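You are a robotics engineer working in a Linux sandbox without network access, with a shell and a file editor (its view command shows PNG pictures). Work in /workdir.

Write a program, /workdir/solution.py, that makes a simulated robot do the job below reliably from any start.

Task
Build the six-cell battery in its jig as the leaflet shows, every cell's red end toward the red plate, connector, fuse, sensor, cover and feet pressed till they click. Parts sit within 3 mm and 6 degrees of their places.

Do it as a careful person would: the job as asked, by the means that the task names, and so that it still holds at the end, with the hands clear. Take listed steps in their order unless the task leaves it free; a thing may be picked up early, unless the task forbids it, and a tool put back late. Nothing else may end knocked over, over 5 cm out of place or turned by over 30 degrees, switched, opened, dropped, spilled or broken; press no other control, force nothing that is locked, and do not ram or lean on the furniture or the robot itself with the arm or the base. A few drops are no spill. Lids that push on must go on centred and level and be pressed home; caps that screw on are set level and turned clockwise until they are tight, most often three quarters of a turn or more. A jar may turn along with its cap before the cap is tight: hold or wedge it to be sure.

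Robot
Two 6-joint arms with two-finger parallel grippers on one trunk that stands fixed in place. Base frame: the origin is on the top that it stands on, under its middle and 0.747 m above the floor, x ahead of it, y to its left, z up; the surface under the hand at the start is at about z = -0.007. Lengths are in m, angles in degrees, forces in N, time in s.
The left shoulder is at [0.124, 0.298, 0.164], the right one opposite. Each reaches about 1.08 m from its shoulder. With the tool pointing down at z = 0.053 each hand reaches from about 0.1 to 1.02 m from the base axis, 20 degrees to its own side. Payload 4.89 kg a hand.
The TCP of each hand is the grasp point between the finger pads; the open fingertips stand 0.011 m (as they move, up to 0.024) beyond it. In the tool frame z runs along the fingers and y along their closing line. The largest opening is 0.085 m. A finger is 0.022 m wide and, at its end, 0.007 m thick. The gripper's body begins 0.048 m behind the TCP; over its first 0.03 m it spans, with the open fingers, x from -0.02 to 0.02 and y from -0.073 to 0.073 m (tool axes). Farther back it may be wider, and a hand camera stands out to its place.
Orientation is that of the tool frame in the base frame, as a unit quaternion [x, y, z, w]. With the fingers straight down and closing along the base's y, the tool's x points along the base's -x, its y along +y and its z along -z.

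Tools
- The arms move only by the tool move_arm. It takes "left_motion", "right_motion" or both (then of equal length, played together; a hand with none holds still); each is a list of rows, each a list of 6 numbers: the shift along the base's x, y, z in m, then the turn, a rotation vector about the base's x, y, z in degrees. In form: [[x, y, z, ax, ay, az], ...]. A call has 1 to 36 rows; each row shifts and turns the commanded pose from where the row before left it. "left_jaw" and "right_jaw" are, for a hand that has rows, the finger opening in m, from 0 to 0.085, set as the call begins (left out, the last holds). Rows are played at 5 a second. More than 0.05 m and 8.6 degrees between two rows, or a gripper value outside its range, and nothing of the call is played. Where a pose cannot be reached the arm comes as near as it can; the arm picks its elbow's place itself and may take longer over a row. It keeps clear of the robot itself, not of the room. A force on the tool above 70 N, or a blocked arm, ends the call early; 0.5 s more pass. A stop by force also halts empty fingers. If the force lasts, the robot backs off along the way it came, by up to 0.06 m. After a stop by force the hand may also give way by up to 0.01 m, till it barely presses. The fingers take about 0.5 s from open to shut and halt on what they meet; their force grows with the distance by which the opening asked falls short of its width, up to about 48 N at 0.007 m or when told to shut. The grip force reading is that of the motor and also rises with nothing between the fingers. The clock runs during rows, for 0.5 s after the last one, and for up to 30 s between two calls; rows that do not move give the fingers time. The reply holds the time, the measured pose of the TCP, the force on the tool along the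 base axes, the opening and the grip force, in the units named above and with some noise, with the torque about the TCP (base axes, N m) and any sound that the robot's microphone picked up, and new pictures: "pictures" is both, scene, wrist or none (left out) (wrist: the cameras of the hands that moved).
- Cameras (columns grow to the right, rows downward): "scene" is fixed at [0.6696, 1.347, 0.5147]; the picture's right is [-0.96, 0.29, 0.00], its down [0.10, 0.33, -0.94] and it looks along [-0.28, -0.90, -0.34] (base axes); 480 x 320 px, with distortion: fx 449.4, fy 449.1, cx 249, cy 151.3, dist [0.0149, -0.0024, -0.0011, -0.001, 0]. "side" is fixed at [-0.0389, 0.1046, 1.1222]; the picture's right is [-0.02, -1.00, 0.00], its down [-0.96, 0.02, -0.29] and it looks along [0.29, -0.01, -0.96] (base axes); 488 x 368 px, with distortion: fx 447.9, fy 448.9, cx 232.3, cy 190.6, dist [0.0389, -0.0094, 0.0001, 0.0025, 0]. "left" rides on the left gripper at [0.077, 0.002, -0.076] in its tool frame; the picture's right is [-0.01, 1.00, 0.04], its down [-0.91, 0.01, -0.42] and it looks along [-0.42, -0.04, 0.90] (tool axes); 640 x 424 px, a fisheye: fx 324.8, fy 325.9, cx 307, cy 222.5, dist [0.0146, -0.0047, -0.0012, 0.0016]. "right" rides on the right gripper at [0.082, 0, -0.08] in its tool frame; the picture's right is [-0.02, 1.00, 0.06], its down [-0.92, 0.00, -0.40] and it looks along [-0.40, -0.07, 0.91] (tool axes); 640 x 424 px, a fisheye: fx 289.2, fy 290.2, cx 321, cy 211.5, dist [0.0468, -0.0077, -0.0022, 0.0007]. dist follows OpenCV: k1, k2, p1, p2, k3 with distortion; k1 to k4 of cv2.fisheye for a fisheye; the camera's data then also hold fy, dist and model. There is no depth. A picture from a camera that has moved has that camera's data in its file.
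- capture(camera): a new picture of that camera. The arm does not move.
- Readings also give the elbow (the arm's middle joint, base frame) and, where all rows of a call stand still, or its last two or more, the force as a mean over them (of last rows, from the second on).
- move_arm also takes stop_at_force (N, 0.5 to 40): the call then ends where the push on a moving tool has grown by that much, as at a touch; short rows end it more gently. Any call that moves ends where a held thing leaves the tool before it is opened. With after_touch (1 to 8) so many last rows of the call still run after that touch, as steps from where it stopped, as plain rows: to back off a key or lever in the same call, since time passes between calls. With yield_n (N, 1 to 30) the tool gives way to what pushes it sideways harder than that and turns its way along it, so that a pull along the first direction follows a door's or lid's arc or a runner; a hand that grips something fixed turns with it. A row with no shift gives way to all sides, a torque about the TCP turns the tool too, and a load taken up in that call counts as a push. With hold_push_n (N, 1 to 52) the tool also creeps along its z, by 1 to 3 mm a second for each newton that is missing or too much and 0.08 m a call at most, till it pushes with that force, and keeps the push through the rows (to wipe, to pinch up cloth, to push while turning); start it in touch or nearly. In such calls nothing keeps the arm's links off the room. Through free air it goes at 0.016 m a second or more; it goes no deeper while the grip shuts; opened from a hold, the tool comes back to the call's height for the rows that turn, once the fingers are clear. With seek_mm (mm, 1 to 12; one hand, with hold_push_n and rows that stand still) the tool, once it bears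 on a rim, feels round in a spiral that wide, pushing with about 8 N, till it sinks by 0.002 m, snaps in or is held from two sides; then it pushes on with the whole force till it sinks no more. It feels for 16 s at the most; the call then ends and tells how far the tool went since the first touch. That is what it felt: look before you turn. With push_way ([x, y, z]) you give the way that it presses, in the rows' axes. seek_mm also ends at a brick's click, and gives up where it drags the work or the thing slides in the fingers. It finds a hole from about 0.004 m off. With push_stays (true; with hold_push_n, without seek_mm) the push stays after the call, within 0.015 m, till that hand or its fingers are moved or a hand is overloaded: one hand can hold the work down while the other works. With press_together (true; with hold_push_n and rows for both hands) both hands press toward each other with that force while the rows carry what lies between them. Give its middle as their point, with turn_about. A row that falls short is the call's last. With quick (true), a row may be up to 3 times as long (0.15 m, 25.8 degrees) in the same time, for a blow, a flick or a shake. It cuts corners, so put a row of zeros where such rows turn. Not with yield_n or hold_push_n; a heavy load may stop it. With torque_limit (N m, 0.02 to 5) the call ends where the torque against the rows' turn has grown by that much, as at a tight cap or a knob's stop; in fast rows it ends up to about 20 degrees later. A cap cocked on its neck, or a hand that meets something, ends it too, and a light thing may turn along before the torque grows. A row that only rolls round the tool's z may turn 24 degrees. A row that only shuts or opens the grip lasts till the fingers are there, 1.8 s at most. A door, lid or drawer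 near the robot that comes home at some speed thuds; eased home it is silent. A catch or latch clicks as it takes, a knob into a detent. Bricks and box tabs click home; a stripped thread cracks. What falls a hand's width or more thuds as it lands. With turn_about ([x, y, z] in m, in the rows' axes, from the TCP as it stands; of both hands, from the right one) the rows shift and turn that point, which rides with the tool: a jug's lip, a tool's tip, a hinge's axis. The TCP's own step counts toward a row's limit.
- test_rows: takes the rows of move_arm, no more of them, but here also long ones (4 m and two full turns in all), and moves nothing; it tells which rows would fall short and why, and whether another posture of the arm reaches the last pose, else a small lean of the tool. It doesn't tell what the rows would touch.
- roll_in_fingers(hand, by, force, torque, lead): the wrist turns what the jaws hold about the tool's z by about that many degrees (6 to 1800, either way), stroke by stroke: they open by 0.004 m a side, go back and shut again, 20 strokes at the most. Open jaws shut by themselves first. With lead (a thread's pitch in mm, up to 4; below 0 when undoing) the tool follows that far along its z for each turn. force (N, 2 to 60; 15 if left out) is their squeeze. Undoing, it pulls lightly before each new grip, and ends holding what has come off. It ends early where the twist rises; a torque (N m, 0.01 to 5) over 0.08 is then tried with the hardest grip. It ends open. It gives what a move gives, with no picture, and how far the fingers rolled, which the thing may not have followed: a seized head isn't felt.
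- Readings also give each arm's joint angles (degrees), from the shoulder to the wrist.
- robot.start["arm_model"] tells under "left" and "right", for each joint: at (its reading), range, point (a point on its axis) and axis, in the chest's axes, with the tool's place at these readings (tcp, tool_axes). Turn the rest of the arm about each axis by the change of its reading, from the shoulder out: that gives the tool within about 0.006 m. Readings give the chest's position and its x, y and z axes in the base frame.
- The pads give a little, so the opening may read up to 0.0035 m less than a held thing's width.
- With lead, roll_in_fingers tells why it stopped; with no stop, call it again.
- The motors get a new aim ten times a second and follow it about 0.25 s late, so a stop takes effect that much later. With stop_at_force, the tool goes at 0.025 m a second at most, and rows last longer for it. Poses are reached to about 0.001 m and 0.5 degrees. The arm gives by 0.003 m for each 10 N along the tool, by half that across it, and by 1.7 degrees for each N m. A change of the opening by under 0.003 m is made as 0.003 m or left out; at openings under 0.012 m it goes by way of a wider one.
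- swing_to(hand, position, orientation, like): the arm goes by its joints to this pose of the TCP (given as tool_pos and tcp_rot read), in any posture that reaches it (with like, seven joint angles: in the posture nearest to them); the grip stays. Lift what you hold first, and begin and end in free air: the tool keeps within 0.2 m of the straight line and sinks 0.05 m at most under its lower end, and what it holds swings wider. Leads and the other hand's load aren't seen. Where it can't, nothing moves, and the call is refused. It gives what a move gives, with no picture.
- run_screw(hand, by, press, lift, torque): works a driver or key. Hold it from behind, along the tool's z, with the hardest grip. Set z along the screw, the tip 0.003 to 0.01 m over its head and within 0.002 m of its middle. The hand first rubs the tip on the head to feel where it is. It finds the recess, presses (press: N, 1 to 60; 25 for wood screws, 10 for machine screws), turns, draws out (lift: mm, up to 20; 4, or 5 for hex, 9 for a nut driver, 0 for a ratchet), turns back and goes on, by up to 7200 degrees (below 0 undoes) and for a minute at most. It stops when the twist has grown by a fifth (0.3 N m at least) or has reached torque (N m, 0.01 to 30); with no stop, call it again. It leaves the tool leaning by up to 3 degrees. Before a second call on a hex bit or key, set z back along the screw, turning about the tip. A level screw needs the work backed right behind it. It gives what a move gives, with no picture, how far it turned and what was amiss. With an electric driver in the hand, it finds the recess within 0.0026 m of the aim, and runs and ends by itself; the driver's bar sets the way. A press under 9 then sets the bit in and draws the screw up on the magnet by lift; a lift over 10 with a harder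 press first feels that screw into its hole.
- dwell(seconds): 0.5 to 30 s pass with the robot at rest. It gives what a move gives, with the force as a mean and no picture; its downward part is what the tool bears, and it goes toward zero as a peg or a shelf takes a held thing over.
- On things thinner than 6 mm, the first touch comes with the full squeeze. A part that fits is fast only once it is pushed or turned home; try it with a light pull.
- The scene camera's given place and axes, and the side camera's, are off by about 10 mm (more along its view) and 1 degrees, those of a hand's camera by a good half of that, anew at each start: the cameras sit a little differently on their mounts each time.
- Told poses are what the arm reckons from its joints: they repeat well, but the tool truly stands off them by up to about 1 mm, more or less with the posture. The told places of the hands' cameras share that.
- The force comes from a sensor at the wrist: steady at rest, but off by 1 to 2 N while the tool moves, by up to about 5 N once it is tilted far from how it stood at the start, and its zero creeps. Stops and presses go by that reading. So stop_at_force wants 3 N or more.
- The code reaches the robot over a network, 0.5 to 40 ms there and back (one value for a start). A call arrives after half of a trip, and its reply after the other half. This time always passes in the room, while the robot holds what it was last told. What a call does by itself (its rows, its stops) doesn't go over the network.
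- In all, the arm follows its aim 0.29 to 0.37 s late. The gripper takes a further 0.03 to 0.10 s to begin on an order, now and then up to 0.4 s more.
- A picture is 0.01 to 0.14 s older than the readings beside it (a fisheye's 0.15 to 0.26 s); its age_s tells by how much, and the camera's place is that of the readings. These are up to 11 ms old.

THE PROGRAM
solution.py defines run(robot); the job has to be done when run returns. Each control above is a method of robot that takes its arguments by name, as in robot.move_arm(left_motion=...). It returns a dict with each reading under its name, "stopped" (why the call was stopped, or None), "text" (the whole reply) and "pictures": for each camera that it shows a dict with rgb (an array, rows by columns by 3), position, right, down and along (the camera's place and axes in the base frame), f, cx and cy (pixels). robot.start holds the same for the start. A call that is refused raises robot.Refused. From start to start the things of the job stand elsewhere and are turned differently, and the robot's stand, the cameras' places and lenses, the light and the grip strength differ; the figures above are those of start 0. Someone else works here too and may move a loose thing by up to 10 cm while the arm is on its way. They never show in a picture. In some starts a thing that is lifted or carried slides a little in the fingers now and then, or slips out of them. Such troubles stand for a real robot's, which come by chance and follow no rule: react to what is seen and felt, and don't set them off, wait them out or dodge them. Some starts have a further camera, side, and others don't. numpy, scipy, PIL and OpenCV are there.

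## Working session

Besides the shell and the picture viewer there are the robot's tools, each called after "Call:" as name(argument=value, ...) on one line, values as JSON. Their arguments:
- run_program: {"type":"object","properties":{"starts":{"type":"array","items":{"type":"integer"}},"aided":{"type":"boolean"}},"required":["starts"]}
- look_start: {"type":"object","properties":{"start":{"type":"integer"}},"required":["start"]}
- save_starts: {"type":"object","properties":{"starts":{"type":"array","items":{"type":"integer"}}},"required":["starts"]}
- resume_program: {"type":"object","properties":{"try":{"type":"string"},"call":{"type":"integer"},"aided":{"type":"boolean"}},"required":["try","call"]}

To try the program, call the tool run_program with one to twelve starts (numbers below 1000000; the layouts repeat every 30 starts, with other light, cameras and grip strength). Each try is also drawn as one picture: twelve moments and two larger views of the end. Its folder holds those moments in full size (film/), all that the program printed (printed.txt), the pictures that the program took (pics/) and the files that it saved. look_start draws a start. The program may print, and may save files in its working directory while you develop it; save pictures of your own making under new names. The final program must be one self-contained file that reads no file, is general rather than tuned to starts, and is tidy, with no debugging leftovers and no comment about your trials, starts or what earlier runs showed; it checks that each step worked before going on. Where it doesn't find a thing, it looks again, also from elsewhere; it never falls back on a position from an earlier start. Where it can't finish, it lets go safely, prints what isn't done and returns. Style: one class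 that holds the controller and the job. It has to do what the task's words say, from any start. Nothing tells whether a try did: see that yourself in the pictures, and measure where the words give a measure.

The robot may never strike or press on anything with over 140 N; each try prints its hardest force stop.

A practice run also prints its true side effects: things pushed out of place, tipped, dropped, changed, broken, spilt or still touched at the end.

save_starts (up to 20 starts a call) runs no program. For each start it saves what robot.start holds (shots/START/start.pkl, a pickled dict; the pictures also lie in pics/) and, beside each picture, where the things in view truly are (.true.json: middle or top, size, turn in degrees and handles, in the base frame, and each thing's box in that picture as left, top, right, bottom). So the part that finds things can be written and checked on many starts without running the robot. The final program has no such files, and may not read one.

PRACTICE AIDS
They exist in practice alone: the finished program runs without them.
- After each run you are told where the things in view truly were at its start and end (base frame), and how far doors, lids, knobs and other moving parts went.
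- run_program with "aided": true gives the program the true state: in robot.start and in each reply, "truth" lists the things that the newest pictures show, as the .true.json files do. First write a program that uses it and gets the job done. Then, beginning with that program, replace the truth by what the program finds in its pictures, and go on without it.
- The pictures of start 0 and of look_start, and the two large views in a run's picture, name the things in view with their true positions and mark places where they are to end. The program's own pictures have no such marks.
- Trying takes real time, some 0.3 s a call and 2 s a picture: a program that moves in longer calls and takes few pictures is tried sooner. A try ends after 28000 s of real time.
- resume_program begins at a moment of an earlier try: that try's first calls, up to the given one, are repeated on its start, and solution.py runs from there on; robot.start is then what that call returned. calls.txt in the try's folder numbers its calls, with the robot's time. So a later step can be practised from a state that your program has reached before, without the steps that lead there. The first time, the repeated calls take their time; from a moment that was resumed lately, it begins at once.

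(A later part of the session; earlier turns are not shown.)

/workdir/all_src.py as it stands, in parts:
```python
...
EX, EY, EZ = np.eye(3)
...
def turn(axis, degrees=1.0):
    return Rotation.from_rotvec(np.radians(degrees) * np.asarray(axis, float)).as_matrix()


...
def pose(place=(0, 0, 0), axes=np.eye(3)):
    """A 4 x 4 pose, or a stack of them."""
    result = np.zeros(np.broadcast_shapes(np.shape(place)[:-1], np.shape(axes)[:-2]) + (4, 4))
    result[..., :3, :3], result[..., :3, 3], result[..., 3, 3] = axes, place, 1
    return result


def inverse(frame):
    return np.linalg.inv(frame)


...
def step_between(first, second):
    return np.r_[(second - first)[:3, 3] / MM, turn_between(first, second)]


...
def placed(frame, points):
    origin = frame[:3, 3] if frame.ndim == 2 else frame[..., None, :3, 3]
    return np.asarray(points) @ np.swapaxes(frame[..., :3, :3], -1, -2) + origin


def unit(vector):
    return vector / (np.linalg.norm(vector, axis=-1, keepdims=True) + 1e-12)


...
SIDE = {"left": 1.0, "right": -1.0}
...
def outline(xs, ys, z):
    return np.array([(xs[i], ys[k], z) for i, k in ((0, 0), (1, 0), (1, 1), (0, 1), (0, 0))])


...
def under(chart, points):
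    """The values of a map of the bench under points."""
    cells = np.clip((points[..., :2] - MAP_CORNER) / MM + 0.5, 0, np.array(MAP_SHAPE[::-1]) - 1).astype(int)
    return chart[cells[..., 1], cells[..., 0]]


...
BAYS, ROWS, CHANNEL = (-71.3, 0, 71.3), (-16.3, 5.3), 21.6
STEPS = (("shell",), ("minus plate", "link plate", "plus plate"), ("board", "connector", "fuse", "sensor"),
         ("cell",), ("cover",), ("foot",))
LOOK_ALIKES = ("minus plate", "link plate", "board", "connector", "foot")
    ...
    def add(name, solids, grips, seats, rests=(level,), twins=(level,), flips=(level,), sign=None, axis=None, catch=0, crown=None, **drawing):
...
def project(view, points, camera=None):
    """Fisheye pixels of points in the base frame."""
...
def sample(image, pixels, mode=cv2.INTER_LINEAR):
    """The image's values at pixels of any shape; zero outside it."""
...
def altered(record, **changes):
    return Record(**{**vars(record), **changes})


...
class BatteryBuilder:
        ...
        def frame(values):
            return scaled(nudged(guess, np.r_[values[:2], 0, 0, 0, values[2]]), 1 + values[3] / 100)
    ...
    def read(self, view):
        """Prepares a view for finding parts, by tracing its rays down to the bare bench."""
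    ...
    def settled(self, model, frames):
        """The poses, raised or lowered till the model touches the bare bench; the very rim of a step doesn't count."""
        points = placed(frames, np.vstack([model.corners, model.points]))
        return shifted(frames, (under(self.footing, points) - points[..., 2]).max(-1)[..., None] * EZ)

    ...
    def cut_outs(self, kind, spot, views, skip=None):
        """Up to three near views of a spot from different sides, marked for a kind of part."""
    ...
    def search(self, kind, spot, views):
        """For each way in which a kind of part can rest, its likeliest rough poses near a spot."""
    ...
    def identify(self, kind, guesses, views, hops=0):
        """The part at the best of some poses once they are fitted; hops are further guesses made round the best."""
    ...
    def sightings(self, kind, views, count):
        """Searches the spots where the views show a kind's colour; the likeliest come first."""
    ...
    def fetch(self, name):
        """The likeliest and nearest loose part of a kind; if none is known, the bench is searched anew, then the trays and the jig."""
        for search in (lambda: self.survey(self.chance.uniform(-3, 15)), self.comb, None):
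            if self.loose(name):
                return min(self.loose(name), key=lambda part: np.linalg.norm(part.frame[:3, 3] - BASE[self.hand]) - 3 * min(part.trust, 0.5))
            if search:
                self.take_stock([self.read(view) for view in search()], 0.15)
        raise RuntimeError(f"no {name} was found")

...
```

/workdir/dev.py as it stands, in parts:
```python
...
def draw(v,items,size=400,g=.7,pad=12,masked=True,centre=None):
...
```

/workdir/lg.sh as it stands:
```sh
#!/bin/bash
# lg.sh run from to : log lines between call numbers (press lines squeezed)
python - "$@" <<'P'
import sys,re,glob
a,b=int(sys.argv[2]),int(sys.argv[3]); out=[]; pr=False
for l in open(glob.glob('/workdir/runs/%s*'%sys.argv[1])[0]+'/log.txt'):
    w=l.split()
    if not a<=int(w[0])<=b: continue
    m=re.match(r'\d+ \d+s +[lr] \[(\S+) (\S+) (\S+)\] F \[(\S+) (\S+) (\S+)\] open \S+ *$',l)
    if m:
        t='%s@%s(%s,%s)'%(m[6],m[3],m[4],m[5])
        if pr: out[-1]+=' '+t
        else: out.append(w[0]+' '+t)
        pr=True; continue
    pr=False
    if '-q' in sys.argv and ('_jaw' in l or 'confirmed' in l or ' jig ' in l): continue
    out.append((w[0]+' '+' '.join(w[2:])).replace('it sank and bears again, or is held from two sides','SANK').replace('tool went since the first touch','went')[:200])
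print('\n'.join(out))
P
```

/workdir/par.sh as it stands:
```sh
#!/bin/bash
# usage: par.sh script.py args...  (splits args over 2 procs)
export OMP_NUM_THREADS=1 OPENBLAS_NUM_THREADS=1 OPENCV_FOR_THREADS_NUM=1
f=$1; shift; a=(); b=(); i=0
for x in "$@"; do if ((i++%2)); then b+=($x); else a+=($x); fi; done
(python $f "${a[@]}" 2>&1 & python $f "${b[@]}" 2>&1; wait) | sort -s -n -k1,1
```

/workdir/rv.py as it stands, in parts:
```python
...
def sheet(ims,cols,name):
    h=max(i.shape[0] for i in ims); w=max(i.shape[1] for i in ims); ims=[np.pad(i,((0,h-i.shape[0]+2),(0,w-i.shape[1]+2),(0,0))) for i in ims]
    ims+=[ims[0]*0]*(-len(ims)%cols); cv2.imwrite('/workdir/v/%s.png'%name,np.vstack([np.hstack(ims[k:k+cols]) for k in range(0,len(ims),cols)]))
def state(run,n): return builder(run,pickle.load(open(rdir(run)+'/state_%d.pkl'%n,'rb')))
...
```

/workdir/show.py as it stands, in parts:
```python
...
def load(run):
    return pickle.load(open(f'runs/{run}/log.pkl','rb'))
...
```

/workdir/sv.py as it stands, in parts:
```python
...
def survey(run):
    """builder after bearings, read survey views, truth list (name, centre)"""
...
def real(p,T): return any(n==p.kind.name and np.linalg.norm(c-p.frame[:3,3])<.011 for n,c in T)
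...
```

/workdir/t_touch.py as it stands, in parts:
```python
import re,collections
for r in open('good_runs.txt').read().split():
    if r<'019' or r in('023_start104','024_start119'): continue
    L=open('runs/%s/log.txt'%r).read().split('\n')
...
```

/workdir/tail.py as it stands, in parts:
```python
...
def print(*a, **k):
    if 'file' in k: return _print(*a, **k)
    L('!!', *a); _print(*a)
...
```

```bash
cd /workdir && ./lg.sh 026_start119 0 2000 -q | cut -c1-170
```

```text
205 lower 3.6 err [0.1 -0.5 3.6]
209 13@43.5(-1,-0) 20@43.4(-3,4) 24@43.4(-4,2)
219 lower 3.6 err [-0.3 0.1 3.6]
223 !! EXPECTED the shell isn't home in its seat
229 stock cover [487 228] 1.19; shell [256 16] 0.82; cell [375 37] 1.08; cell [400 -159] 0.96; cell [159 49] 0.87; cell [402 -289] 0.90; cell [80 -96] 0.86; fuse [291 -23
229 == shell [256.9 16.7 18.1] wall 57
238 examined up [0 0 1] est-true [-0.4 -0.3 0.6] yaw 0 tilt 2
238 plan left seat 0 w 60/72 tilt 2>0 tip [0 0 -5.5] [256.1 48.2 14.5]
246 lower None err [0.1 0.2 -0]
255 load [0.2 0.1 -0.1 0.1 -0 0.2] sup None est-true [-0.3 -0.2 0.4] yaw 0 tilt 0
259 lower 0.6 err [-0.4 -0.2 0.6]
268 lower 1.2 err [0 -0.1 1.2]
272 == minus plate [-110.6 -3.2 3.5] wall 106
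282 test left hand would fall short: row 36 (row 36: the arm would meet the robot's body; short by 0.006 m and 1.0 degrees; no clear posture reaches the last pose from he
295 stock minus [357 165] 0.58 MISSING []
295 !! minus plate: the minus plate wasn't where it had been seen
298 == minus plate [357 165.7 -1.2] wall 147
299 test left hand would fall short: row 3, 4 (row 3: the arm would meet the robot's body; short by 0.023 m and 3.0 degrees; another posture of the arm reaches the last p
300 test left hand would fall short: row 4 (row 4: the arm would meet the robot's body; short by 0.012 m and 2.0 degrees; another posture of the arm reaches the last pose
318 stock minus [401 405] 0.50 MISSING []
318 !! minus plate: the minus plate wasn't where it had been seen
321 == minus plate [401 405.8 9.5] wall 178
336 stock minus [268 145] 0.43 MISSING []
336 !! minus plate: the minus plate wasn't where it had been seen
339 == minus plate [268.6 145 24.6] wall 207
354 stock minus [239 -50] 0.80 MISSING []
354 !! minus plate: the minus plate wasn't where it had been seen
357 == minus plate [239.6 -51 24.2] wall 241
372 stock minus [456 196] 0.58 MISSING []
372 !! minus plate: the minus plate wasn't where it had been seen
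375 == minus plate [456.7 196.3 10.7] wall 271
390 stock minus [292 80] 0.51 MISSING []
390 !! minus plate: the minus plate wasn't where it had been seen
393 == minus plate [292.5 80.3 17.7] wall 300
408 stock minus [-52 -121] 0.62 MISSING []
408 !! minus plate: the minus plate wasn't where it had been seen
411 == minus plate [-52.3 -121.6 3.5] wall 328
429 stock minus [346 20] 0.86 MISSING []
429 !! minus plate: the minus plate wasn't where it had been seen
432 == minus plate [346.7 20.5 8] wall 358
444 examined up [0 1 0] est-true [141.4 -207.8 -11.6] yaw -61 tilt 0
444 == cell [375.8 37.5 4.1] wall 375
453 examined up [0 0 1] est-true [-0.4 -0.7 0.1] yaw 0 tilt 0
453 plan right seat None w 67/79 tilt 1>0 tip [0 0 0.1] [367.9 -59.1 4.1]
461 lower None err [0.5 0.2 0.1]
467 load [-0.3 -0.1 1 0.1 -0.2 -0.1] sup None est-true [-0.1 -0.1 -0.6] yaw -0 tilt 1
469 lower -1.0 err [0.1 0.4 -1]
472 == minus plate [370.4 38.2 -2.6] wall 409
487 stock minus [200 -277] 0.55 MISSING []
487 !! minus plate: the minus plate wasn't where it had been seen
490 == minus plate [200.3 -277.8 7.4] wall 433
505 stock minus [163 -451] 0.60 MISSING []
505 !! minus plate: the minus plate wasn't where it had been seen
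508 == minus plate [163 -451.4 3.7] wall 455
523 stock MISSING ['minus plate']
523 !! minus plate: the minus plate wasn't where it had been seen
568 stock minus [-119 -148] 0.46 MISSING []
568 == minus plate [-119 -148.8 -2.6] wall 519
591 stock MISSING ['minus plate']
591 !! minus plate: the minus plate wasn't where it had been seen
636 stock minus [-113 0] 0.25 MISSING []
636 == minus plate [-113.1 -0.2 7.1] wall 604
663 stock minus [244 128] 0.86 MISSING []
663 !! minus plate: the minus plate wasn't where it had been seen
666 == minus plate [244.5 128.4 20.7] wall 654
667 test left hand would fall short: row 3 (row 3: the arm would meet the robot's body; short by 0.038 m and 4.0 degrees; another posture of the arm reaches the last pose
682 stock minus [-40 -147] 0.59 MISSING []
682 !! minus plate: the minus plate wasn't where it had been seen
685 == minus plate [-40.9 -147.8 -2.6] wall 681
703 stock minus [318 -71] 0.61 MISSING []
703 !! minus plate: the minus plate wasn't where it had been seen
706 == minus plate [318.8 -71.4 9.9] wall 707
721 stock MISSING ['minus plate']
721 !! minus plate: the minus plate wasn't where it had been seen
766 stock minus [-107 -150] 0.31 MISSING []
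766 == minus plate [-107.8 -150.4 -2.6] wall 776
791 stock minus [232 -23] 0.69 MISSING []
791 !! minus plate: the minus plate wasn't where it had been seen
794 == minus plate [232.2 -23.9 18.5] wall 828
812 stock MISSING ['minus plate']
812 !! minus plate: the minus plate wasn't where it had been seen
857 stock minus [33 319] 0.17 MISSING []
857 == minus plate [33.7 319.1 6.3] wall 906
876 stock minus [245 71] 0.64 MISSING []
876 !! minus plate: the minus plate wasn't where it had been seen
879 == minus plate [245.5 71.9 23.1] wall 942
894 stock minus [494 182] 0.76 MISSING []
894 !! minus plate: the minus plate wasn't where it had been seen
897 == minus plate [494.8 182.9 17.2] wall 971
912 stock minus [412 -153] 0.85 MISSING []
912 !! minus plate: the minus plate wasn't where it had been seen
915 == minus plate [412.9 -153.4 5.6] wall 995
930 stock minus [286 119] 0.77 MISSING []
930 !! minus plate: the minus plate wasn't where it had been seen
933 == minus plate [286.7 119.1 16.7] wall 1021
948 stock minus [-48 -130] 0.52 MISSING []
948 !! minus plate: the minus plate wasn't where it had been seen
951 == minus plate [-48.7 -130.4 3.5] wall 1048
970 stock minus [173 -68] 0.56 MISSING []
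970 !! minus plate: the minus plate wasn't where it had been seen
973 == minus plate [173.9 -68.1 5.4] wall 1083
989 stock MISSING ['minus plate']
989 !! minus plate: the minus plate wasn't where it had been seen
1034 stock minus [-120 -149] 0.15 MISSING []
1034 == minus plate [-120.7 -149.4 3.5] wall 1152
1056 stock minus [215 -28] 0.66 MISSING []
1056 !! minus plate: the minus plate wasn't where it had been seen
1059 == minus plate [215.7 -28.6 21] wall 1192
1077 stock minus [191 -267] 0.59 MISSING []
1077 !! minus plate: the minus plate wasn't where it had been seen
1080 == minus plate [191.1 -267.5 14.9] wall 1225
1095 stock minus [160 30] 0.52 MISSING []
1095 !! minus plate: the minus plate wasn't where it had been seen
1098 == minus plate [160.8 30.2 6.3] wall 1249
1110 examined up [-0 1 -0] est-true [-75.8 -197.6 -11.6] yaw 131 tilt 0
1110 == cell [158.7 49.5 4.1] wall 1262
1122 examined up [-0 0 1] est-true [-0.6 -0.1 0.1] yaw -0 tilt 0
1122 plan left seat None w 67/79 tilt 1>0 tip [0 0 2.1] [384.6 88.4 4.1]
1133 lower -5.0 err [0.2 -0.1 -5]
1141 load [-1.2 -0.2 1.6 -0.1 -0 -0] sup None est-true [-0.6 -0.8 -1.4] yaw 0 tilt 0
1143 lower -1.6 err [0.1 -0.4 -1.6]
1146 == minus plate [153.2 48.4 -2.6] wall 1301
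1161 stock minus [-60 -135] 0.64 MISSING []
1161 !! minus plate: the minus plate wasn't where it had been seen
1164 == minus plate [-61 -135.7 4.2] wall 1331
1182 stock minus [354 64] 0.95 MISSING []
1182 !! minus plate: the minus plate wasn't where it had been seen
1185 == minus plate [354.9 64.7 11.3] wall 1364
1200 stock minus [360 -43] 0.57 MISSING []
1200 !! minus plate: the minus plate wasn't where it had been seen
1203 == minus plate [360.4 -43.1 6.5] wall 1393
1218 stock minus [96 -96] 0.55 MISSING []
1218 !! minus plate: the minus plate wasn't where it had been seen
1221 == minus plate [96.7 -96.8 3.8] wall 1415
1236 stock MISSING ['minus plate']
1236 !! minus plate: the minus plate wasn't where it had been seen
1281 stock minus [85 -319] 0.21 MISSING []
1281 == minus plate [85.6 -319.3 8.8] wall 1482
1297 examined up [-0.2 -0.1 1] est-true [-157.5 -566.3 1.6] yaw 125 tilt 0
1297 plan right seat None w 41/53 tilt 35>30 tip [-0 6.1 -1.4] [367 20.7 3.5]
1306 stock MISSING ['minus plate']
1306 !! minus plate: the minus plate has moved
1309 EXC RuntimeError("the minus plate couldn't be fitted") [('run', 2193), ('probe', 2211), ('fit', 2079)]
1322 leaflet [70.7 220.5] -1.4 1.055
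1322 FINAL shell [0.9 -0.2 0.5 0.5]; minus [-83.9 -42.9 -7.5] y-30 t0; link [-335.5 112.3 -7.5] y-82 t0; link [-82 73.6 -13.5] y112 t0; plus [-457.2 275.9 -13.5] y51 t0; 
1322 done wall 1540 cpu 485
```

```bash
cd /workdir; cat src/f_bench.py; cat t_stock.py
```

```text
    # ------------------------------------------------------------ the bench

    def learn_camera(self, views):
        """Notes one camera's place on its hand, its rays, and its colour cast as the fingers show it."""
        hand, (rows, columns) = views[0].hand, views[0].clear.shape
        lenses = np.array([inverse(view.tool) @ view.told for view in views])
        self.lens[hand] = pose(lenses[:, :3, 3].mean(0), Rotation.from_matrix(lenses[:, :3, :3]).mean().as_matrix())
        self.rays[hand] = sight_lines(views[0], np.dstack(np.meshgrid(range(columns), range(rows)))).astype(np.float32)
        knuckle = lattice(10, (48, 62), (-45, -32), 1.5) * MM
        greys = [np.median(sample(cv2.blur(np.float32(view.image), (3, 3)), project(view, placed(view.tool, knuckle * [1, side, 1]))), 0)
                 for view in views for side in (1, -1)]
        self.balance[hand] = np.float32(np.median([(grey[1] + 1) / (grey + 1) for grey in greys], 0) * [1, 1, 0.96])

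    def top_view(self, views, feature, height):
        """The mean of a per-pixel feature over the bench, with one cell to two millimetres."""
        spots = MAP_CORNER + 2 * MM * np.dstack(np.meshgrid(range(MAP_SHAPE[1] // 2), range(MAP_SHAPE[0] // 2)))
        spots = np.dstack([spots, np.full(spots.shape[:2], height)])
        total, weights = np.zeros((2,) + spots.shape[:2], np.float32)
        for view in views:
            x, y = np.maximum((view.camera[:2, 3] - MAP_CORNER - 0.4) / (2 * MM), 0).astype(int)
            near = np.s_[y:y + 400, x:x + 400]
            pixels = project(view, spots[near])
            weight = unit(spots[near] - view.camera[:3, 3])[..., 2] ** 8 * sample(view.clear, pixels)
            total[near] += weight * sample(np.float32(feature(view)), pixels)
            weights[near] += weight
        return total / (weights + 1e-3), spots

    @staticmethod
    def find_slab(chart, spots, allowed, half, headings):
        """The pose of the rectangle that stands out most from its surroundings in a top view."""
        reach = np.arange(-int(half[0] * 0.7), int(half[0] * 0.7) + 1)
        offsets = 2.0 * np.dstack(np.meshgrid(reach, reach))
        found = []
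        for way in headings:
            spans = np.abs(offsets @ turn(EZ, way)[:2, :2])
            template = np.float32(2.0 * (spans < half).all(-1) - (spans < half + 18).all(-1))
            match = np.where(allowed, cv2.filter2D(chart, -1, template), -np.inf)
            found.append((match.max(), pose(spots.reshape(-1, 3)[match.argmax()], turn(EZ, way))))
        return max(found, key=lambda each: each[0])[1]

    def green_only(self, view):
        """The view with nothing in it but the outline of the green table top."""
        green = np.clip(greenness(cv2.blur(view.image * self.balance[view.hand], (3, 3))), 0.01, 0.09)
        return altered(view, image=np.uint8(2800 * green[..., None]))

    def spot_jig(self, views):
        def ruddy(view):
            red, green, blue = cv2.split(view.image * self.balance[view.hand])
            return 2.0 * ((red > 1.13 * green) & (red > 1.2 * blue)) - 1

        chart, spots = self.top_view(views, ruddy, 0.005)
        allowed = (np.abs(spots[..., 0] - 0.33) < 0.2) & (np.abs(spots[..., 1]) < 0.45)
        return self.find_slab(chart, spots, allowed, JIG_HALF, range(-126, -53, 3))

    def calibrate(self, views, guess):
        """Finds both camera mounts, the kit's scale, and where each arm reckons the jig to be."""
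        jig, pads = jig_model(), pad_model()
        slab = build_model([("orange", block(*JIG_HALF, (-9, 0)))], piece=7)
        slab.smooth[:] = True
        hands = {hand: [view for view in views if view.hand == hand] for hand in SIDE}
        fingers = [altered(own[0], image=np.mean([view.image for view in own], 0), clear=own[0].lit, told=self.lens[hand])
                   for hand, own in hands.items()]
        near = [view for view in views if np.linalg.norm((view.told - guess)[:2, 3]) < 0.3
                and len(edges_in_sight(view, view.camera, jig, guess)[0]) > 80]

        def unpack(values):
            steps = dict(zip(SIDE, values[:24].reshape(2, 12)))
            return ({hand: nudged(pose(), step[:6]) for hand, step in steps.items()},
                    {hand: nudged(guess, step[6:]) for hand, step in steps.items()}, 1 + values[24] / 100)

        def scene(shown, model, close_ups):
            def entries(values):
                mounts, frames, scale = unpack(values)
                return ([(view, view.told @ mounts[view.hand], model, scaled(frames[view.hand], scale), ()) for view in shown]
                        + [(view, view.told @ mounts[view.hand], pads, pose(), ()) for view in close_ups])
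            return entries

        spread = [7, 7, 7, 1, 1, 1, 10, 10, 10, 0.2, 0.2, 3] * 2 + [8]
        values, _ = fit_edges(scene([self.green_only(view) for view in near], slab, []), spread, (28, 20, 12, 6))
        values, _ = fit_edges(scene(near, jig, []), spread, (4, 3), values)
        values, support = fit_edges(scene(near, jig, fingers * 10), spread, (5, 4, 3, 2, 2), values)
        if min(np.median(support[:len(near)]), *support[-2:]) < 0.35:
            return False
        self.mount, frames, self.scale = unpack(values)
        middle = np.mean(list(frames.values()), 0)
        self.jig = pose(middle[:3, 3], turn(EZ, heading(middle[:3, 0])))
        self.level = self.jig[2, 3] - JIG_HEIGHT
        for hand in SIDE:
            self.offset[hand] = (self.jig - frames[hand])[:3, 3]
            self.aim[hand] = shifted(self.aim[hand], self.offset[hand])
            for view in hands[hand]:
                view.told, view.tool = shifted(np.array([view.told, view.tool]), self.offset[hand])
                frame_view(view, self.mount[hand])
        return True

    def spot_leaflet(self, outlines, bench):
        """The pose and size at which the leaflet's sheet and foot stand out best from the green table."""
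        side = lattice((174, 234), (8, 130), 0, 12.5)
        bands = np.vstack([side, side * [-1, 1, 1], lattice((-120, 120), (-30, 30), 0, 12.5)])
        signs = np.tile(np.sign(np.maximum(np.abs(bands[:, 0]) - 204, -bands[:, 1])), 2)
        greens = [np.float32(np.dstack([view.clear * ((view.image[..., 0] > 140) - 0.5), view.clear])) for view in outlines]
        bounds = (-0.2, 0.14, -20, 0.92), (0.2, 0.3, 20, 1.18)
        values = self.chance.uniform(*bounds, (1500, 4))
        for step in np.geomspace(1, 0.1, 9):
            stands = bench @ pose(values[:, :2] @ [EX, EY], turn(values[:, 2:3] * EZ) * values[:, 3:, None])
            points = placed(stands, np.vstack([bands, bands @ LEAFLET_LEAN.T]) * MM)
            seen = sum(sample(green, project(view, points)) for view, green in zip(outlines, greens))
            order = np.argsort(-seen[..., 0] / (seen[..., 1] + 0.2) @ signs)
            values = np.tile(values[order[:20]], (20, 1))
            values[20:] = np.clip(values[20:] + self.chance.normal(0, step, (380, 4)) * (0.025, 0.012, 3, 0.05), *bounds)
        return stands[order[0]]

    @staticmethod
    def fit_on_bench(model, guess, views, spread, windows):
        """The pose and size, near a guess, at which something that stands on the bench fits the views' edges."""
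        def frame(values):
            return scaled(nudged(guess, np.r_[values[:2], 0, 0, 0, values[2]]), 1 + values[3] / 100)
        return frame(fit_edges(lambda values: [(view, view.camera, model, frame(values), ()) for view in views], spread, windows)[0])

    def find_trays(self, views):
        """Notes the jig and the trays that are bolted down on both sides of it."""
        self.fixtures = [(JIG, jig_model(), scaled(self.jig, self.scale))]
        for hand, size in (("left", 1.0), ("right", self.scale)):
            tray, guess = tray_model(hand), scaled(self.jig @ pose((-0.315 * SIDE[hand], 0.035, TRAY_HEIGHT - JIG_HEIGHT)), size)
            near = [view for view in views if np.linalg.norm((view.camera - guess)[:2, 3]) < 0.38]
            self.fixtures.append((TRAY, tray, self.fit_on_bench(tray, guess, near, (3, 3, 0.1, 0.1), (6, 4, 2))))

    def find_leaflet(self, views=()):
        """Looks at both sides of the leaflet from well clear of it, and maps the bench with it."""
        bench, views = shifted(self.jig, -JIG_HEIGHT * EZ), list(views)
        self.boxes = rough_boxes(bench)
        for side in (-1, 1):
            with contextlib.suppress(RuntimeError):
                views.append(self.look(placed(bench, (0.2 * side, 0.17, 0)), heading(bench[:3, :3] @ (0.3 * side, -1, 0)), 28, 0.31))
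        if len(views) < 2:
            raise RuntimeError("the leaflet can't be seen")
        outlines = [self.green_only(view) for view in views]
        self.map_bench(self.fit_on_bench(leaflet_model(), self.spot_leaflet(outlines, bench), outlines, (6, 6, 1.5, 2), (10, 6, 4, 3)))

    def map_bench(self, stand):
        """Maps the heights and colours of the table, of what is bolted to it, and of the leaflet at a pose."""
        bench = shifted(self.jig, -JIG_HEIGHT * EZ)
        leaflet = 0, leaflet_model(), scaled(stand @ pose(-0.003 * EY), 1.03)
        table = build_model([("green", block(640, (-380, 425), (-30, 0)))], piece=100)
        plinth = build_model([("black", block(103, 94, (-12, 0)))], piece=100)
        self.ground = np.full(MAP_SHAPE, self.level, np.float32)
        self.paint, self.fussy = np.zeros((2,) + MAP_SHAPE, np.uint8)
        self.surface = self.ground - MM
        for paint, model, frame in [(TABLE, table, bench), *self.fixtures, leaflet] + [(PLINTH, plinth, pose(BASE[hand] * [1, 1, 0])) for hand in SIDE]:
            before = self.surface.copy()
            stamp(self.surface, model, frame if paint != PLINTH else shifted(frame, max(0, self.level + MM / 4) * EZ))
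            self.paint[self.surface > before] = paint
            if paint != PLINTH:
                stamp(self.ground, model, frame)
        for centre, radius in ((BASE["left"], 86), (BASE["right"], 86), (np.zeros(3), 60)):
            cv2.circle(self.paint, ((centre[:2] - MAP_CORNER) / MM).round().astype(int), radius, 0, -1)
        details = [placed(self.fixtures[0][2], outline(*JIG_LABEL, 0) * MM), placed(bench, outline((595, 630), (370, 405), 0) * MM)]
        details += [placed(frame, (outline((-5, 5), (-5, 5), 0) + corner * (model.half / MM - 7.3)) * MM)
                    for _, model, frame in self.fixtures for corner in CORNERS[1::2]]
        for rim in details:
            cv2.fillConvexPoly(self.fussy, ((rim[:, :2] - MAP_CORNER) / MM).round().astype(np.int32), 1)
        self.boxes = leaflet_boxes(stand) + surroundings(bench)
        self.bare = self.ground
        self.map_battery()

    def map_battery(self, props=()):
        """Brings the height maps up to date with the fitted parts, and with loose ones that another may lie on."""
        built, self.fixed = np.full(MAP_SHAPE, -1, np.float32), self.fitted() + list(props)
        for part in self.fixed:
            stamp(built, part.kind.model, part.frame)
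        self.ground, self.rim = np.maximum(self.bare, built), widened(built, 2) - MM
        self.footing = -widened(-self.ground, 1)

    def read(self, view):
        """Prepares a view for finding parts, by tracing its rays down to the bare bench."""
        rays, eye = self.rays[view.hand] @ np.float32(view.camera[:3, :3].T), view.camera[:3, 3]
        slope = rays[..., :2] / np.minimum(rays[..., 2:], -0.2)

        def met(chart, height):
            return cv2.remap(chart, np.float32((eye[:2] - MAP_CORNER) / MM) + slope * np.float32((height - eye[2]) / MM), None, cv2.INTER_NEAREST)

        heights = np.full(view.clear.shape, self.level, np.float32)
        for height in self.level + MM * np.r_[1.5:15:2, 20:280:12]:
            if height < eye[2]:
                heights[met(self.surface, height) > height] = height
        paint = met(self.paint, heights[..., None])
        steps = cv2.morphologyEx(heights + paint, cv2.MORPH_GRADIENT, np.ones((2, 2))) > MM
        weigh_pixels(view, self.balance[view.hand], paint, widened(met(self.fussy, heights[..., None]) | steps, 2) > 0)
        return discounted(view, self.fitted())

    def get_bearings(self):
        """Surveys the bench, calibrates on the jig, and maps the bench and the parts on it."""
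        views = []
        self.draw_up()
        for attempt in range(3):
            views += self.survey(9 * attempt, SURVEY[:5])
            for hand in SIDE:
                self.learn_camera([view for view in views if view.hand == hand])
            guess = self.spot_jig(views)
            self.boxes = rough_boxes(guess)
            for hand in (self.hand, OTHER[self.hand]):
                views += self.sweep(hand, SURVEY[5:], 9 * attempt)
                for side, slant, distance in ((180, 24, 0.2), (180, 3, 0.17), (90, 14, 0.19), (-90, 14, 0.19), (-30, 28, 0.2)):
                    with contextlib.suppress(RuntimeError):
                        views.append(self.look(guess[:3, 3], SIDE[hand] * side + 25 * attempt, slant, distance, [hand]))
            if self.calibrate(views, guess):
                self.kinds, self.jig_shape = part_kinds(self.scale), jig_model(self.scale)
                self.site = self.jig, self.kinds["shell"].model.half + (0.008, 0.018, 0.03)
                self.find_trays(views)
                self.find_leaflet(views)
                self.take_stock([self.read(view) for view in views])
                self.doubts.append(self.site)
                return
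            self.boxes = UNSEEN
        raise RuntimeError("the jig wasn't found")
"""whole take_stock on the survey views of runs"""
from sv import *
seen=set(); R=[]
for r in allruns(os.environ.get('R','01[5-9]'))[::-1]:
    if r[4:] not in seen: seen.add(r[4:]); R.append(r)
for r in R[int(sys.argv[1])::2]:
    try: B,W,T=survey(r)
    except Exception as e: print(r,repr(e)); continue
    B.parts=[]; B.dismissed=[]; B.take_stock(W)
    print(r,'FALSE',[(p.kind.name,(p.frame[:2,3]*1000).round(),round(float(p.trust),2)) for p in B.parts if not real(p,T)],'MISS',[k for k in B.kinds if B.missing(k)],'low',[(p.kind.name[:5],round(float(p.trust),2)) for p in B.parts if real(p,T) and p.trust<.4],flush=True)
```

```bash
cd /workdir && cat sv.py; grep " stock" runs/024_start119/log.txt | head -2; cat > t_m119.py <<'E'
from sv import *
B,W,T=survey('024_start119'); B.parts=[p for p in state('024_start119',94).parts if p.kind.name!='minus plate']; B.dismissed=[]
k=B.kinds['minus plate']; t=[t for t in T if 'minus' in t['name']][0]; F=B.settled(k.model,pose(t['centre'],turn(EZ,t['yaw']+90)))
for p in B.sightings(k,W,17): print((p.frame[:3,3]*1000).round(),'%.2f %.0f'%(p.trust,p.evidence),real(p,T))
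near=B.cut_outs(k,F[:3,3],W); p=B.identify(k,[F],near); print('true',step_between(F,p.frame),p.trust,p.evidence)
p=B.identify(k,B.search(k,F[:3,3],near),near); print('searched',step_between(F,p.frame),p.trust,p.evidence)
ims=[]
for v in sorted(W,key=lambda v:np.linalg.norm(v.camera[:3,3]-F[:3,3])):
    if sample(v.clear,project(v,F[None,:3,3]))[0] and len(ims)<12:
        ims+=[draw(v,[],300,centre=(k.model,F),pad=22),draw(altered(v,image=np.uint8(255*np.dstack([v.odd,v.odd,v.sure]))),[(k.model,F)],300,pad=22)]
sheet(ims,4,'x')
E
python t_m119.py
```

```text
from rv import *
import re
NAMES={'battery shell':'shell','battery cover':'cover','battery cell':'cell','protection board':'board','battery connector':'connector','thermal fuse':'fuse','heat sensor':'sensor','rubber foot':'foot'}
def survey(run):
    """builder after bearings, read survey views, truth list (name, centre)"""
    W=[]
    with open(rdir(run)+'/views.bin','rb') as f:
        while True:
            v=pickle.load(f)
            if v.tag not in ('sweep','get_bearings'): break
            W.append(v)
    n=min(int(f.split('_')[-1][:-4]) for f in glob.glob(rdir(run)+'/state_*')); B=state(run,n)
    T=[(NAMES.get(t['name'],t['name']),np.array(t['centre'])) for v in W for t in v.truth]
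    log=open(rdir(run)+'/log.txt').read()
    for m in re.finditer(r'== foot \[(.*?)\].*\n.*examined',log): T.append(('foot',np.array(m[1].split(),float)/1000))
    for v in W: wake(v); v.told=shifted(v.told,B.offset[v.hand]); v.tool=shifted(v.tool,B.offset[v.hand]); frame_view(v,B.mount[v.hand]); B.read(v)
    return B,W,T
def real(p,T): return any(n==p.kind.name and np.linalg.norm(c-p.frame[:3,3])<.011 for n,c in T)
def allruns(pat='01[3-9]'): return [d[5:] for d in sorted(glob.glob('runs/%s*'%pat)) if glob.glob(d+'/state_*')]
88 110s stock cover [487 228] 0.89; shell [322 373] 0.68; cell [158 49] 1.08; cell [399 -159] 1.06; cell [184 -289] 1.04; cell [401 -288] 1.02; cell [375 37] 0.96; cell [79 -97] 0.89; plus [561 363] 0.77; fuse [291 -230] 1.10; senso [259 -207] 0.96; link [228 245] 0.73; link [336 158] 0.64; conne [121 -56] 0.95; foot [435 -36] 0.72; foot [434 32] 0.66; minus [-110 -3] 0.42; board [35 -273] 0.39 MISSING []
94 146s stock cover [487 229] 1.23; shell [322 374] 0.58; cell [158 49] 1.16; cell [80 -97] 1.07; cell [375 37] 1.02; cell [400 -159] 1.00; cell [401 -288] 0.82; fuse [291 -230] 1.08; senso [258 -208] 1.00; minus [228 244] 0.78; link [336 158] 0.76; board [34 -282] 0.51; conne [121 -56] 1.12; foot [434 32] 0.77; foot [436 -36] 0.64; link [-17 -121] 0.43 MISSING ['plus plate', 'cell']Traceback (most recent call last):
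  File "/workdir/t_m119.py", line 3, in <module>
    k=B.kinds['minus plate']; t=[t for t in T if 'minus' in t['name']][0]; F=B.settled(k.model,pose(t['centre'],turn(EZ,t['yaw']+90)))
                                                            ~^^^^^^^^
TypeError: tuple indices must be integers or slices, not str
```

View /workdir/v/x.png

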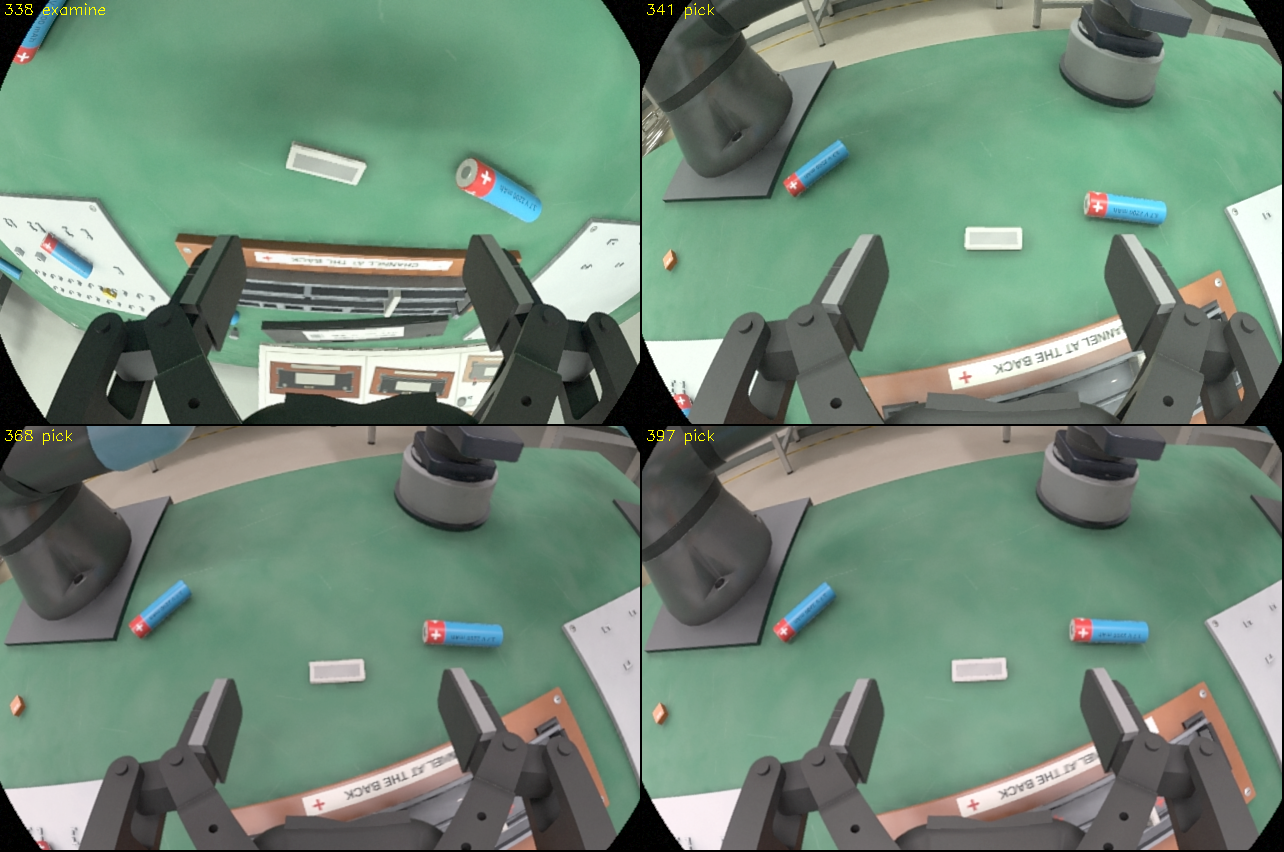

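```bash
cd /workdir; sed -i "s/if v.tag not in ('sweep','get_bearings'): break/if v.tag not in ('sweep','get_bearings'): break/" sv.py; cat > t_m119.py <<'E'
from sv import *
B,W,T=survey('024_start119'); B.parts=[p for p in state('024_start119',94).parts if 'plate' not in p.kind.name]; B.dismissed=[]
ims=[]
for c,yaw in (((.229,.246,.009),-126),((.402,.407,.009),-178)):
  for name in ('minus plate','link plate'):
    k=B.kinds[name]; F=B.settled(k.model,pose(c,turn(EZ,yaw+90)))
    near=B.cut_outs(k,F[:3,3],W); p=B.identify(k,[F],near); print(name,'true',step_between(F,p.frame),p.trust,p.evidence)
    p=B.identify(k,B.search(k,F[:3,3],near),near); print(name,'searched',step_between(F,p.frame),p.trust,p.evidence)
  for v in near: ims+=[draw(v,[],200,g=1,centre=(k.model,F),pad=12),draw(altered(v,image=np.uint8(np.clip(140*(v.marks[...,:3]+.7),0,255))),[(k.model,p.frame)],200,pad=12)]
sheet(ims,6,'x')
E
python t_m119.py
```

```text
minus plate true [-0.47 -0.81 -0.    0.   -0.    0.47] 0.7147569116683042 293.616264576942
minus plate searched [  -0.46   -0.81   -0.      0.      0.   -179.52] 0.7255187902108625 297.88099285144824
link plate true [-0.47 -0.81 -0.    0.   -0.    0.47] 0.7408236455607163 310.2601369627627
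link plate searched [-0.47 -0.81 -0.    0.   -0.    0.48] 0.7406129777035649 310.11615133694966
minus plate true [-0.04 -0.75 -0.38  0.54  0.38 -0.67] 0.14787680949414406 -21.632182049993737
minus plate searched [  5.16   3.97  -6.74   9.92 -87.43   3.82] -0.38637101878462843 -16.27250082794734
link plate true [-0.25 -0.81 -0.    0.    0.   -1.13] 0.3326314274497182 45.58534431106658
link plate searched [-0.25 -0.74 -0.    0.    0.   -1.13] 0.33369757056032123 46.04816915652478
```

View /workdir/v/x.png

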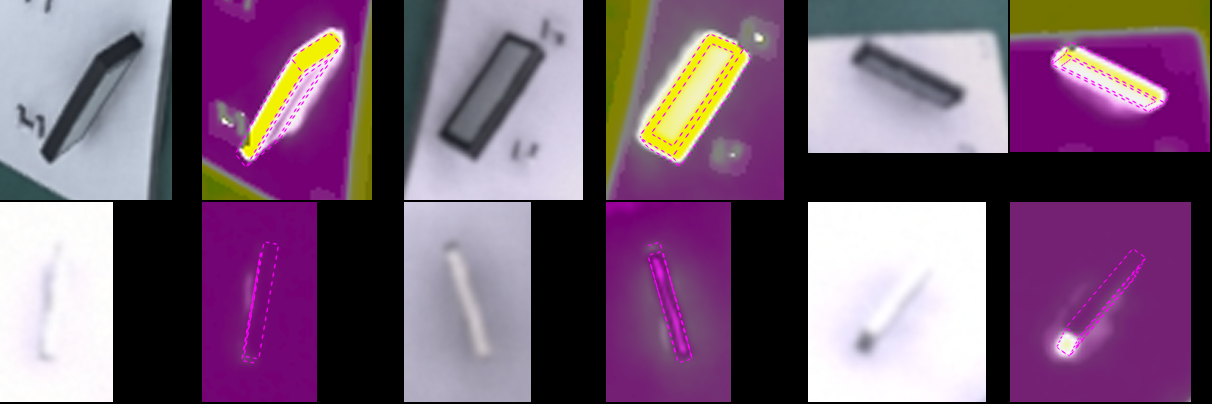

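```bash
cd /workdir && cat > mkplates.py <<'E'
"""cases for plate/look-alike confusion in survey views: cut-outs round each true look-alike"""
from sv import *
seen=set(); R=[]
for r in open('good_runs.txt').read().split()[::-1]:
    if r[4:] not in seen: seen.add(r[4:]); R.append(r)
out=[]
for r in R[int(sys.argv[1])::2]:
    B,W,T=survey(r); TT={(t['name'],tuple(t['centre'])):t for v in W for t in v.truth if t['name'] in('minus plate','link plate')}
    B.parts=[p for p in B.parts if p.kind.name not in LOOK_ALIKES]
    for t in TT.values():
        k=B.kinds[t['name']]; c=np.array(t['centre']); near=B.cut_outs(k,c,W); p=B.identify(k,B.search(k,c,near),near)
        if np.linalg.norm(p.frame[:3,3]-c)>.005: print(r,t['name'],'not fitted'); continue
        o=B.kinds['link plate' if 'minus' in t['name'] else 'minus plate']; q=B.identify(o,[p.frame],B.cut_outs(o,c,W))
        rows=[]
        for v in W:
            if not any(v.camera is n.camera for n in near): continue
            m=k.model; eye=placed(inverse(p.frame),v.camera[:3,3]); sl=m.normals@unit(eye); up=m.normals@p.frame[2,:3]>.7
            val=sample(v.shades,project(v,placed(p.frame,m.points)))[:,2]
            rows.append([np.median(val[s]) if s.sum()>1 else np.nan for s in ((sl>.3)&up&(m.tones==0),(sl>.3)&up&(m.tones==1),(sl>.3)&~up&(m.tones==0),(sl>.3)&~up&(m.tones==1))])
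        out.append((r,t['name'],t['tilt'],int(under(B.paint,c)),p.trust,p.evidence,q.trust,q.evidence,np.array(rows)))
pickle.dump(out,open('cases/plates%s.bin'%sys.argv[1],'wb'))
E
time ./par.sh mkplates.py 0 1; cat > t_plates.py <<'E'
import pickle,numpy as np
np.set_printoptions(precision=2,suppress=True)
D=sum((pickle.load(open('cases/plates%d.bin'%i,'rb')) for i in (0,1)),[])
for name in('minus plate','link plate'):
    A=np.vstack([d[-1] for d in D if d[1]==name])
    for j,l in enumerate(('top frame','top metal','side frame','side metal')): print(name,l,np.nanpercentile(A[:,j],[0,2,10,50,90,98,100]))
    for d in sorted([d for d in D if d[1]==name],key=lambda d:-d[7]/d[5])[:6]: print('  ',d[0],d[2:4],'%.2f %.0f | %.2f %.0f'%d[4:8],d[-1][:,0],d[-1][:,2])
E
python t_plates.py
```

```text
minus plate top frame [0.14 0.18 0.25 0.32 0.44 0.69 0.96]
minus plate top metal [0.84 0.85 0.88 1.02 1.04 1.05 1.05]
minus plate side frame [0.07 0.12 0.15 0.23 0.38 0.65 1.01]
minus plate side metal [0.2  0.24 0.3  0.37 0.59 0.85 0.97]
   024_start82 (0, 1) 0.06 -5 | 0.02 -14 [0.9  0.28 0.96] [0.84 0.19 1.01]
   024_start119 (0, 2) 0.73 298 | 0.73 299 [0.51 0.44 0.33] [0.64 0.34 0.27]
   019_start59 (0, 2) 0.77 317 | 0.75 300 [0.4  0.37 0.42] [0.49 0.38 0.35]
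   021_start67 (0, 2) 0.84 347 | 0.77 301 [0.39 0.55 0.35] [ nan 0.52 0.32]
   024_start80 (0, 2) 0.95 395 | 0.85 329 [0.34 0.57 0.25] [ nan  nan 0.27]
   017_start50 (0, 2) 0.72 251 | 0.62 193 [0.32 0.58 0.23] [ nan  nan 0.22]
link plate top frame [0.53 0.59 0.73 0.93 1.11 1.29 1.47]
link plate top metal [0.44 0.44 0.47 0.63 0.79 0.9  0.94]
link plate side frame [0.27 0.28 0.36 0.54 0.73 0.81 0.95]
link plate side metal [0.22 0.23 0.28 0.43 0.6  0.71 0.82]
   024_start103 (94, 1) 0.84 343 | 0.68 243 [0.67 0.73 0.53] [ nan 0.61 0.4 ]
   019_start54 (90, 1) 0.84 419 | 0.66 278 [0.58 0.9  0.59] [0.4  0.71 0.42]
   024_start78 (95, 1) 0.72 327 | 0.56 212 [0.66 0.65 0.86] [0.6 nan nan]
   023_start79 (0, 1) 0.87 379 | 0.65 229 [0.79 0.73 0.67] [0.49 0.29 0.27]
   016_start36 (0, 1) 0.81 311 | 0.58 168 [0.7  0.81 0.89] [ nan 0.27 0.36]
   023_start79 (95, 1) 0.76 260 | 0.42 139 [0.62 0.76 0.66] [0.5  0.62 0.58]
real	3m56.713s
user	7m46.855s
sys	0m1.776s
```

```bash
cd /workdir && cat > mkratio.py <<'E'
from sv import *
seen=set(); R=[]
for r in open('good_runs.txt').read().split()[::-1]:
    if r[4:] not in seen: seen.add(r[4:]); R.append(r)
out={}
for r in R[int(sys.argv[1])::2]:
    B,W,T=survey(r); o={}
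    for h in SIDE:
        q=[]
        for v in W:
            if v.hand!=h: continue
            for _,m,F in B.fixtures[1:]:
                e=np.linspace(outline((-1,1),(-1,1),0)[:-1],outline((-1,1),(-1,1),0)[1:],20).reshape(-1,3)
                a,b=(project(v,placed(F,e*(m.half+d))) for d in (-.015,.02))
                ok=(sample(v.clear,a)*sample(v.clear,b)>0)&(sample(v.odd,a)+sample(v.odd,b)<.1)&(np.linalg.norm(placed(F,e*m.half)-v.camera[:3,3],axis=1)<.45)
                q+=list(zip(sample(v.shades,a)[ok,2]/sample(v.shades,b)[ok,2],sample(v.shades,a)[ok,2],sample(v.image,a)[ok].max(1)))
        q=np.array(q); o[h]=np.median(q[:,0]),*np.percentile(q[:,1],[10,50,90]),np.mean(q[:,2]>245)
    out[r]=o
pickle.dump(out,open('cases/ratio%s.bin'%sys.argv[1],'wb'))
E
./par.sh mkratio.py 0 1; python - <<'E'
import pickle,numpy as np
np.set_printoptions(precision=2,suppress=True)
D=sum((pickle.load(open('cases/plates%d.bin'%i,'rb')) for i in (0,1)),[])
R={**pickle.load(open('cases/ratio0.bin','rb')),**pickle.load(open('cases/ratio1.bin','rb'))}
for r,o in sorted(R.items(),key=lambda x:x[1]['left'][0]+x[1]['right'][0])[::2]+[('024_start119',R['024_start119'])]:
    f=lambda n:np.nanmedian(np.concatenate([d[-1][:,0] for d in D if d[0]==r and d[1]==n]+[[np.nan]]))
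    print(r[9:],np.array(o['left']),np.array(o['right']),'black %.2f white %.2f'%(f('minus plate'),f('link plate')))
E
```

```text
Traceback (most recent call last):
  File "/workdir/mkratio.py", line 12, in <module>
    for _,m,F in B.fixtures[1:]:
                 ^^^^^^^^^^
AttributeError: 'BatteryBuilder' object has no attribute 'fixtures'. Did you mean: 'picture'?
Traceback (most recent call last):
  File "/workdir/mkratio.py", line 12, in <module>
    for _,m,F in B.fixtures[1:]:
                 ^^^^^^^^^^
AttributeError: 'BatteryBuilder' object has no attribute 'fixtures'. Did you mean: 'picture'?Traceback (most recent call last):
  File "<stdin>", line 4, in <module>
FileNotFoundError: [Errno 2] No such file or directory: 'cases/ratio0.bin'
```

```bash
cd /workdir && sed -i 's/B,W,T=survey(r); o={}/B,W,T=survey(r); o={}; B.find_trays(W)/' mkratio.py && ./par.sh mkratio.py 0 1; cat > t_ratio.py <<'E'
import pickle,numpy as np
np.set_printoptions(precision=2,suppress=True)
D=sum((pickle.load(open('cases/plates%d.bin'%i,'rb')) for i in (0,1)),[])
R={**pickle.load(open('cases/ratio0.bin','rb')),**pickle.load(open('cases/ratio1.bin','rb'))}
for r,o in sorted(R.items(),key=lambda x:x[1]['left'][0]+x[1]['right'][0])[::2]+[('024_start119',R['024_start119'])]:
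    f=lambda n:np.nanmedian(np.concatenate([d[-1][:,0] for d in D if d[0]==r and d[1]==n]+[[np.nan]]))
    print(r[9:],np.array(o['left']),np.array(o['right']),'black %.2f white %.2f'%(f('minus plate'),f('link plate')))
E
python t_ratio.py 2>/dev/null
```

```text
50 [1.58 0.58 0.72 0.87 0.  ] [1.57 0.63 0.74 0.81 0.4 ] black 0.32 white 0.94
79 [1.66 0.65 0.78 0.86 0.02] [1.7  0.64 0.81 0.92 0.01] black 0.35 white 0.70
51 [1.7  0.65 0.77 0.89 0.  ] [1.7  0.65 0.78 0.88 0.  ] black 0.32 white 0.86
78 [1.74 0.68 0.83 0.93 0.2 ] [1.77 0.72 0.83 1.01 0.05] black 0.26 white 0.73
56 [1.82 0.71 0.85 0.95 0.  ] [1.79 0.69 0.83 0.93 0.  ] black 0.27 white 0.99
64 [1.91 0.73 0.89 0.98 0.07] [1.85 0.71 0.88 0.95 0.1 ] black 0.27 white 0.82
63 [1.92 0.77 0.89 0.97 0.  ] [1.94 0.69 0.88 1.06 0.01] black 0.32 white 1.01
70 [2.   0.74 0.92 1.1  0.  ] [1.91 0.69 0.89 1.04 0.47] black 0.38 white 0.98
72 [1.97 0.77 0.96 1.11 0.39] [1.98 0.83 0.92 1.01 0.64] black 0.19 white 0.84
32 [2.01 0.75 0.93 1.04 0.  ] [2.02 0.77 0.94 1.07 0.03] black 0.25 white 0.87
44 [2.02 0.75 0.96 1.09 0.04] [2.02 0.79 1.02 1.13 0.  ] black 0.33 white 0.83
67 [2.08 0.89 0.99 1.08 0.  ] [2.02 0.77 0.93 1.   0.  ] black 0.39 white 0.95
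57 [2.22 0.87 1.03 1.15 0.  ] [1.94 0.75 0.88 1.02 0.63] black 0.31 white 0.81
45 [2.13 0.8  1.03 1.11 0.65] [2.13 0.88 1.02 1.09 0.43] black 0.34 white 0.92
76 [2.13 0.78 0.96 1.16 0.  ] [2.17 0.87 0.97 1.07 0.  ] black 0.39 white 1.12
54 [2.18 0.85 1.03 1.22 0.64] [2.29 0.95 1.07 1.27 0.03] black 0.33 white 0.89
82 [2.23 0.83 1.02 1.16 0.  ] [2.27 0.89 1.1  1.23 0.  ] black 0.90 white 1.02
58 [2.34 0.87 1.07 1.29 0.6 ] [2.33 0.97 1.07 1.18 0.35] black 0.35 white 1.01
61 [2.38 0.91 1.08 1.31 0.33] [2.37 0.88 1.06 1.3  0.61] black 0.28 white 0.97
53 [2.55 1.05 1.18 1.29 0.4 ] [2.46 1.04 1.18 1.34 0.5 ] black 0.28 white 0.92
119 [2.14 0.86 0.98 1.09 0.47] [2.35 0.8  1.02 1.32 0.02] black 0.44 white 1.06
```

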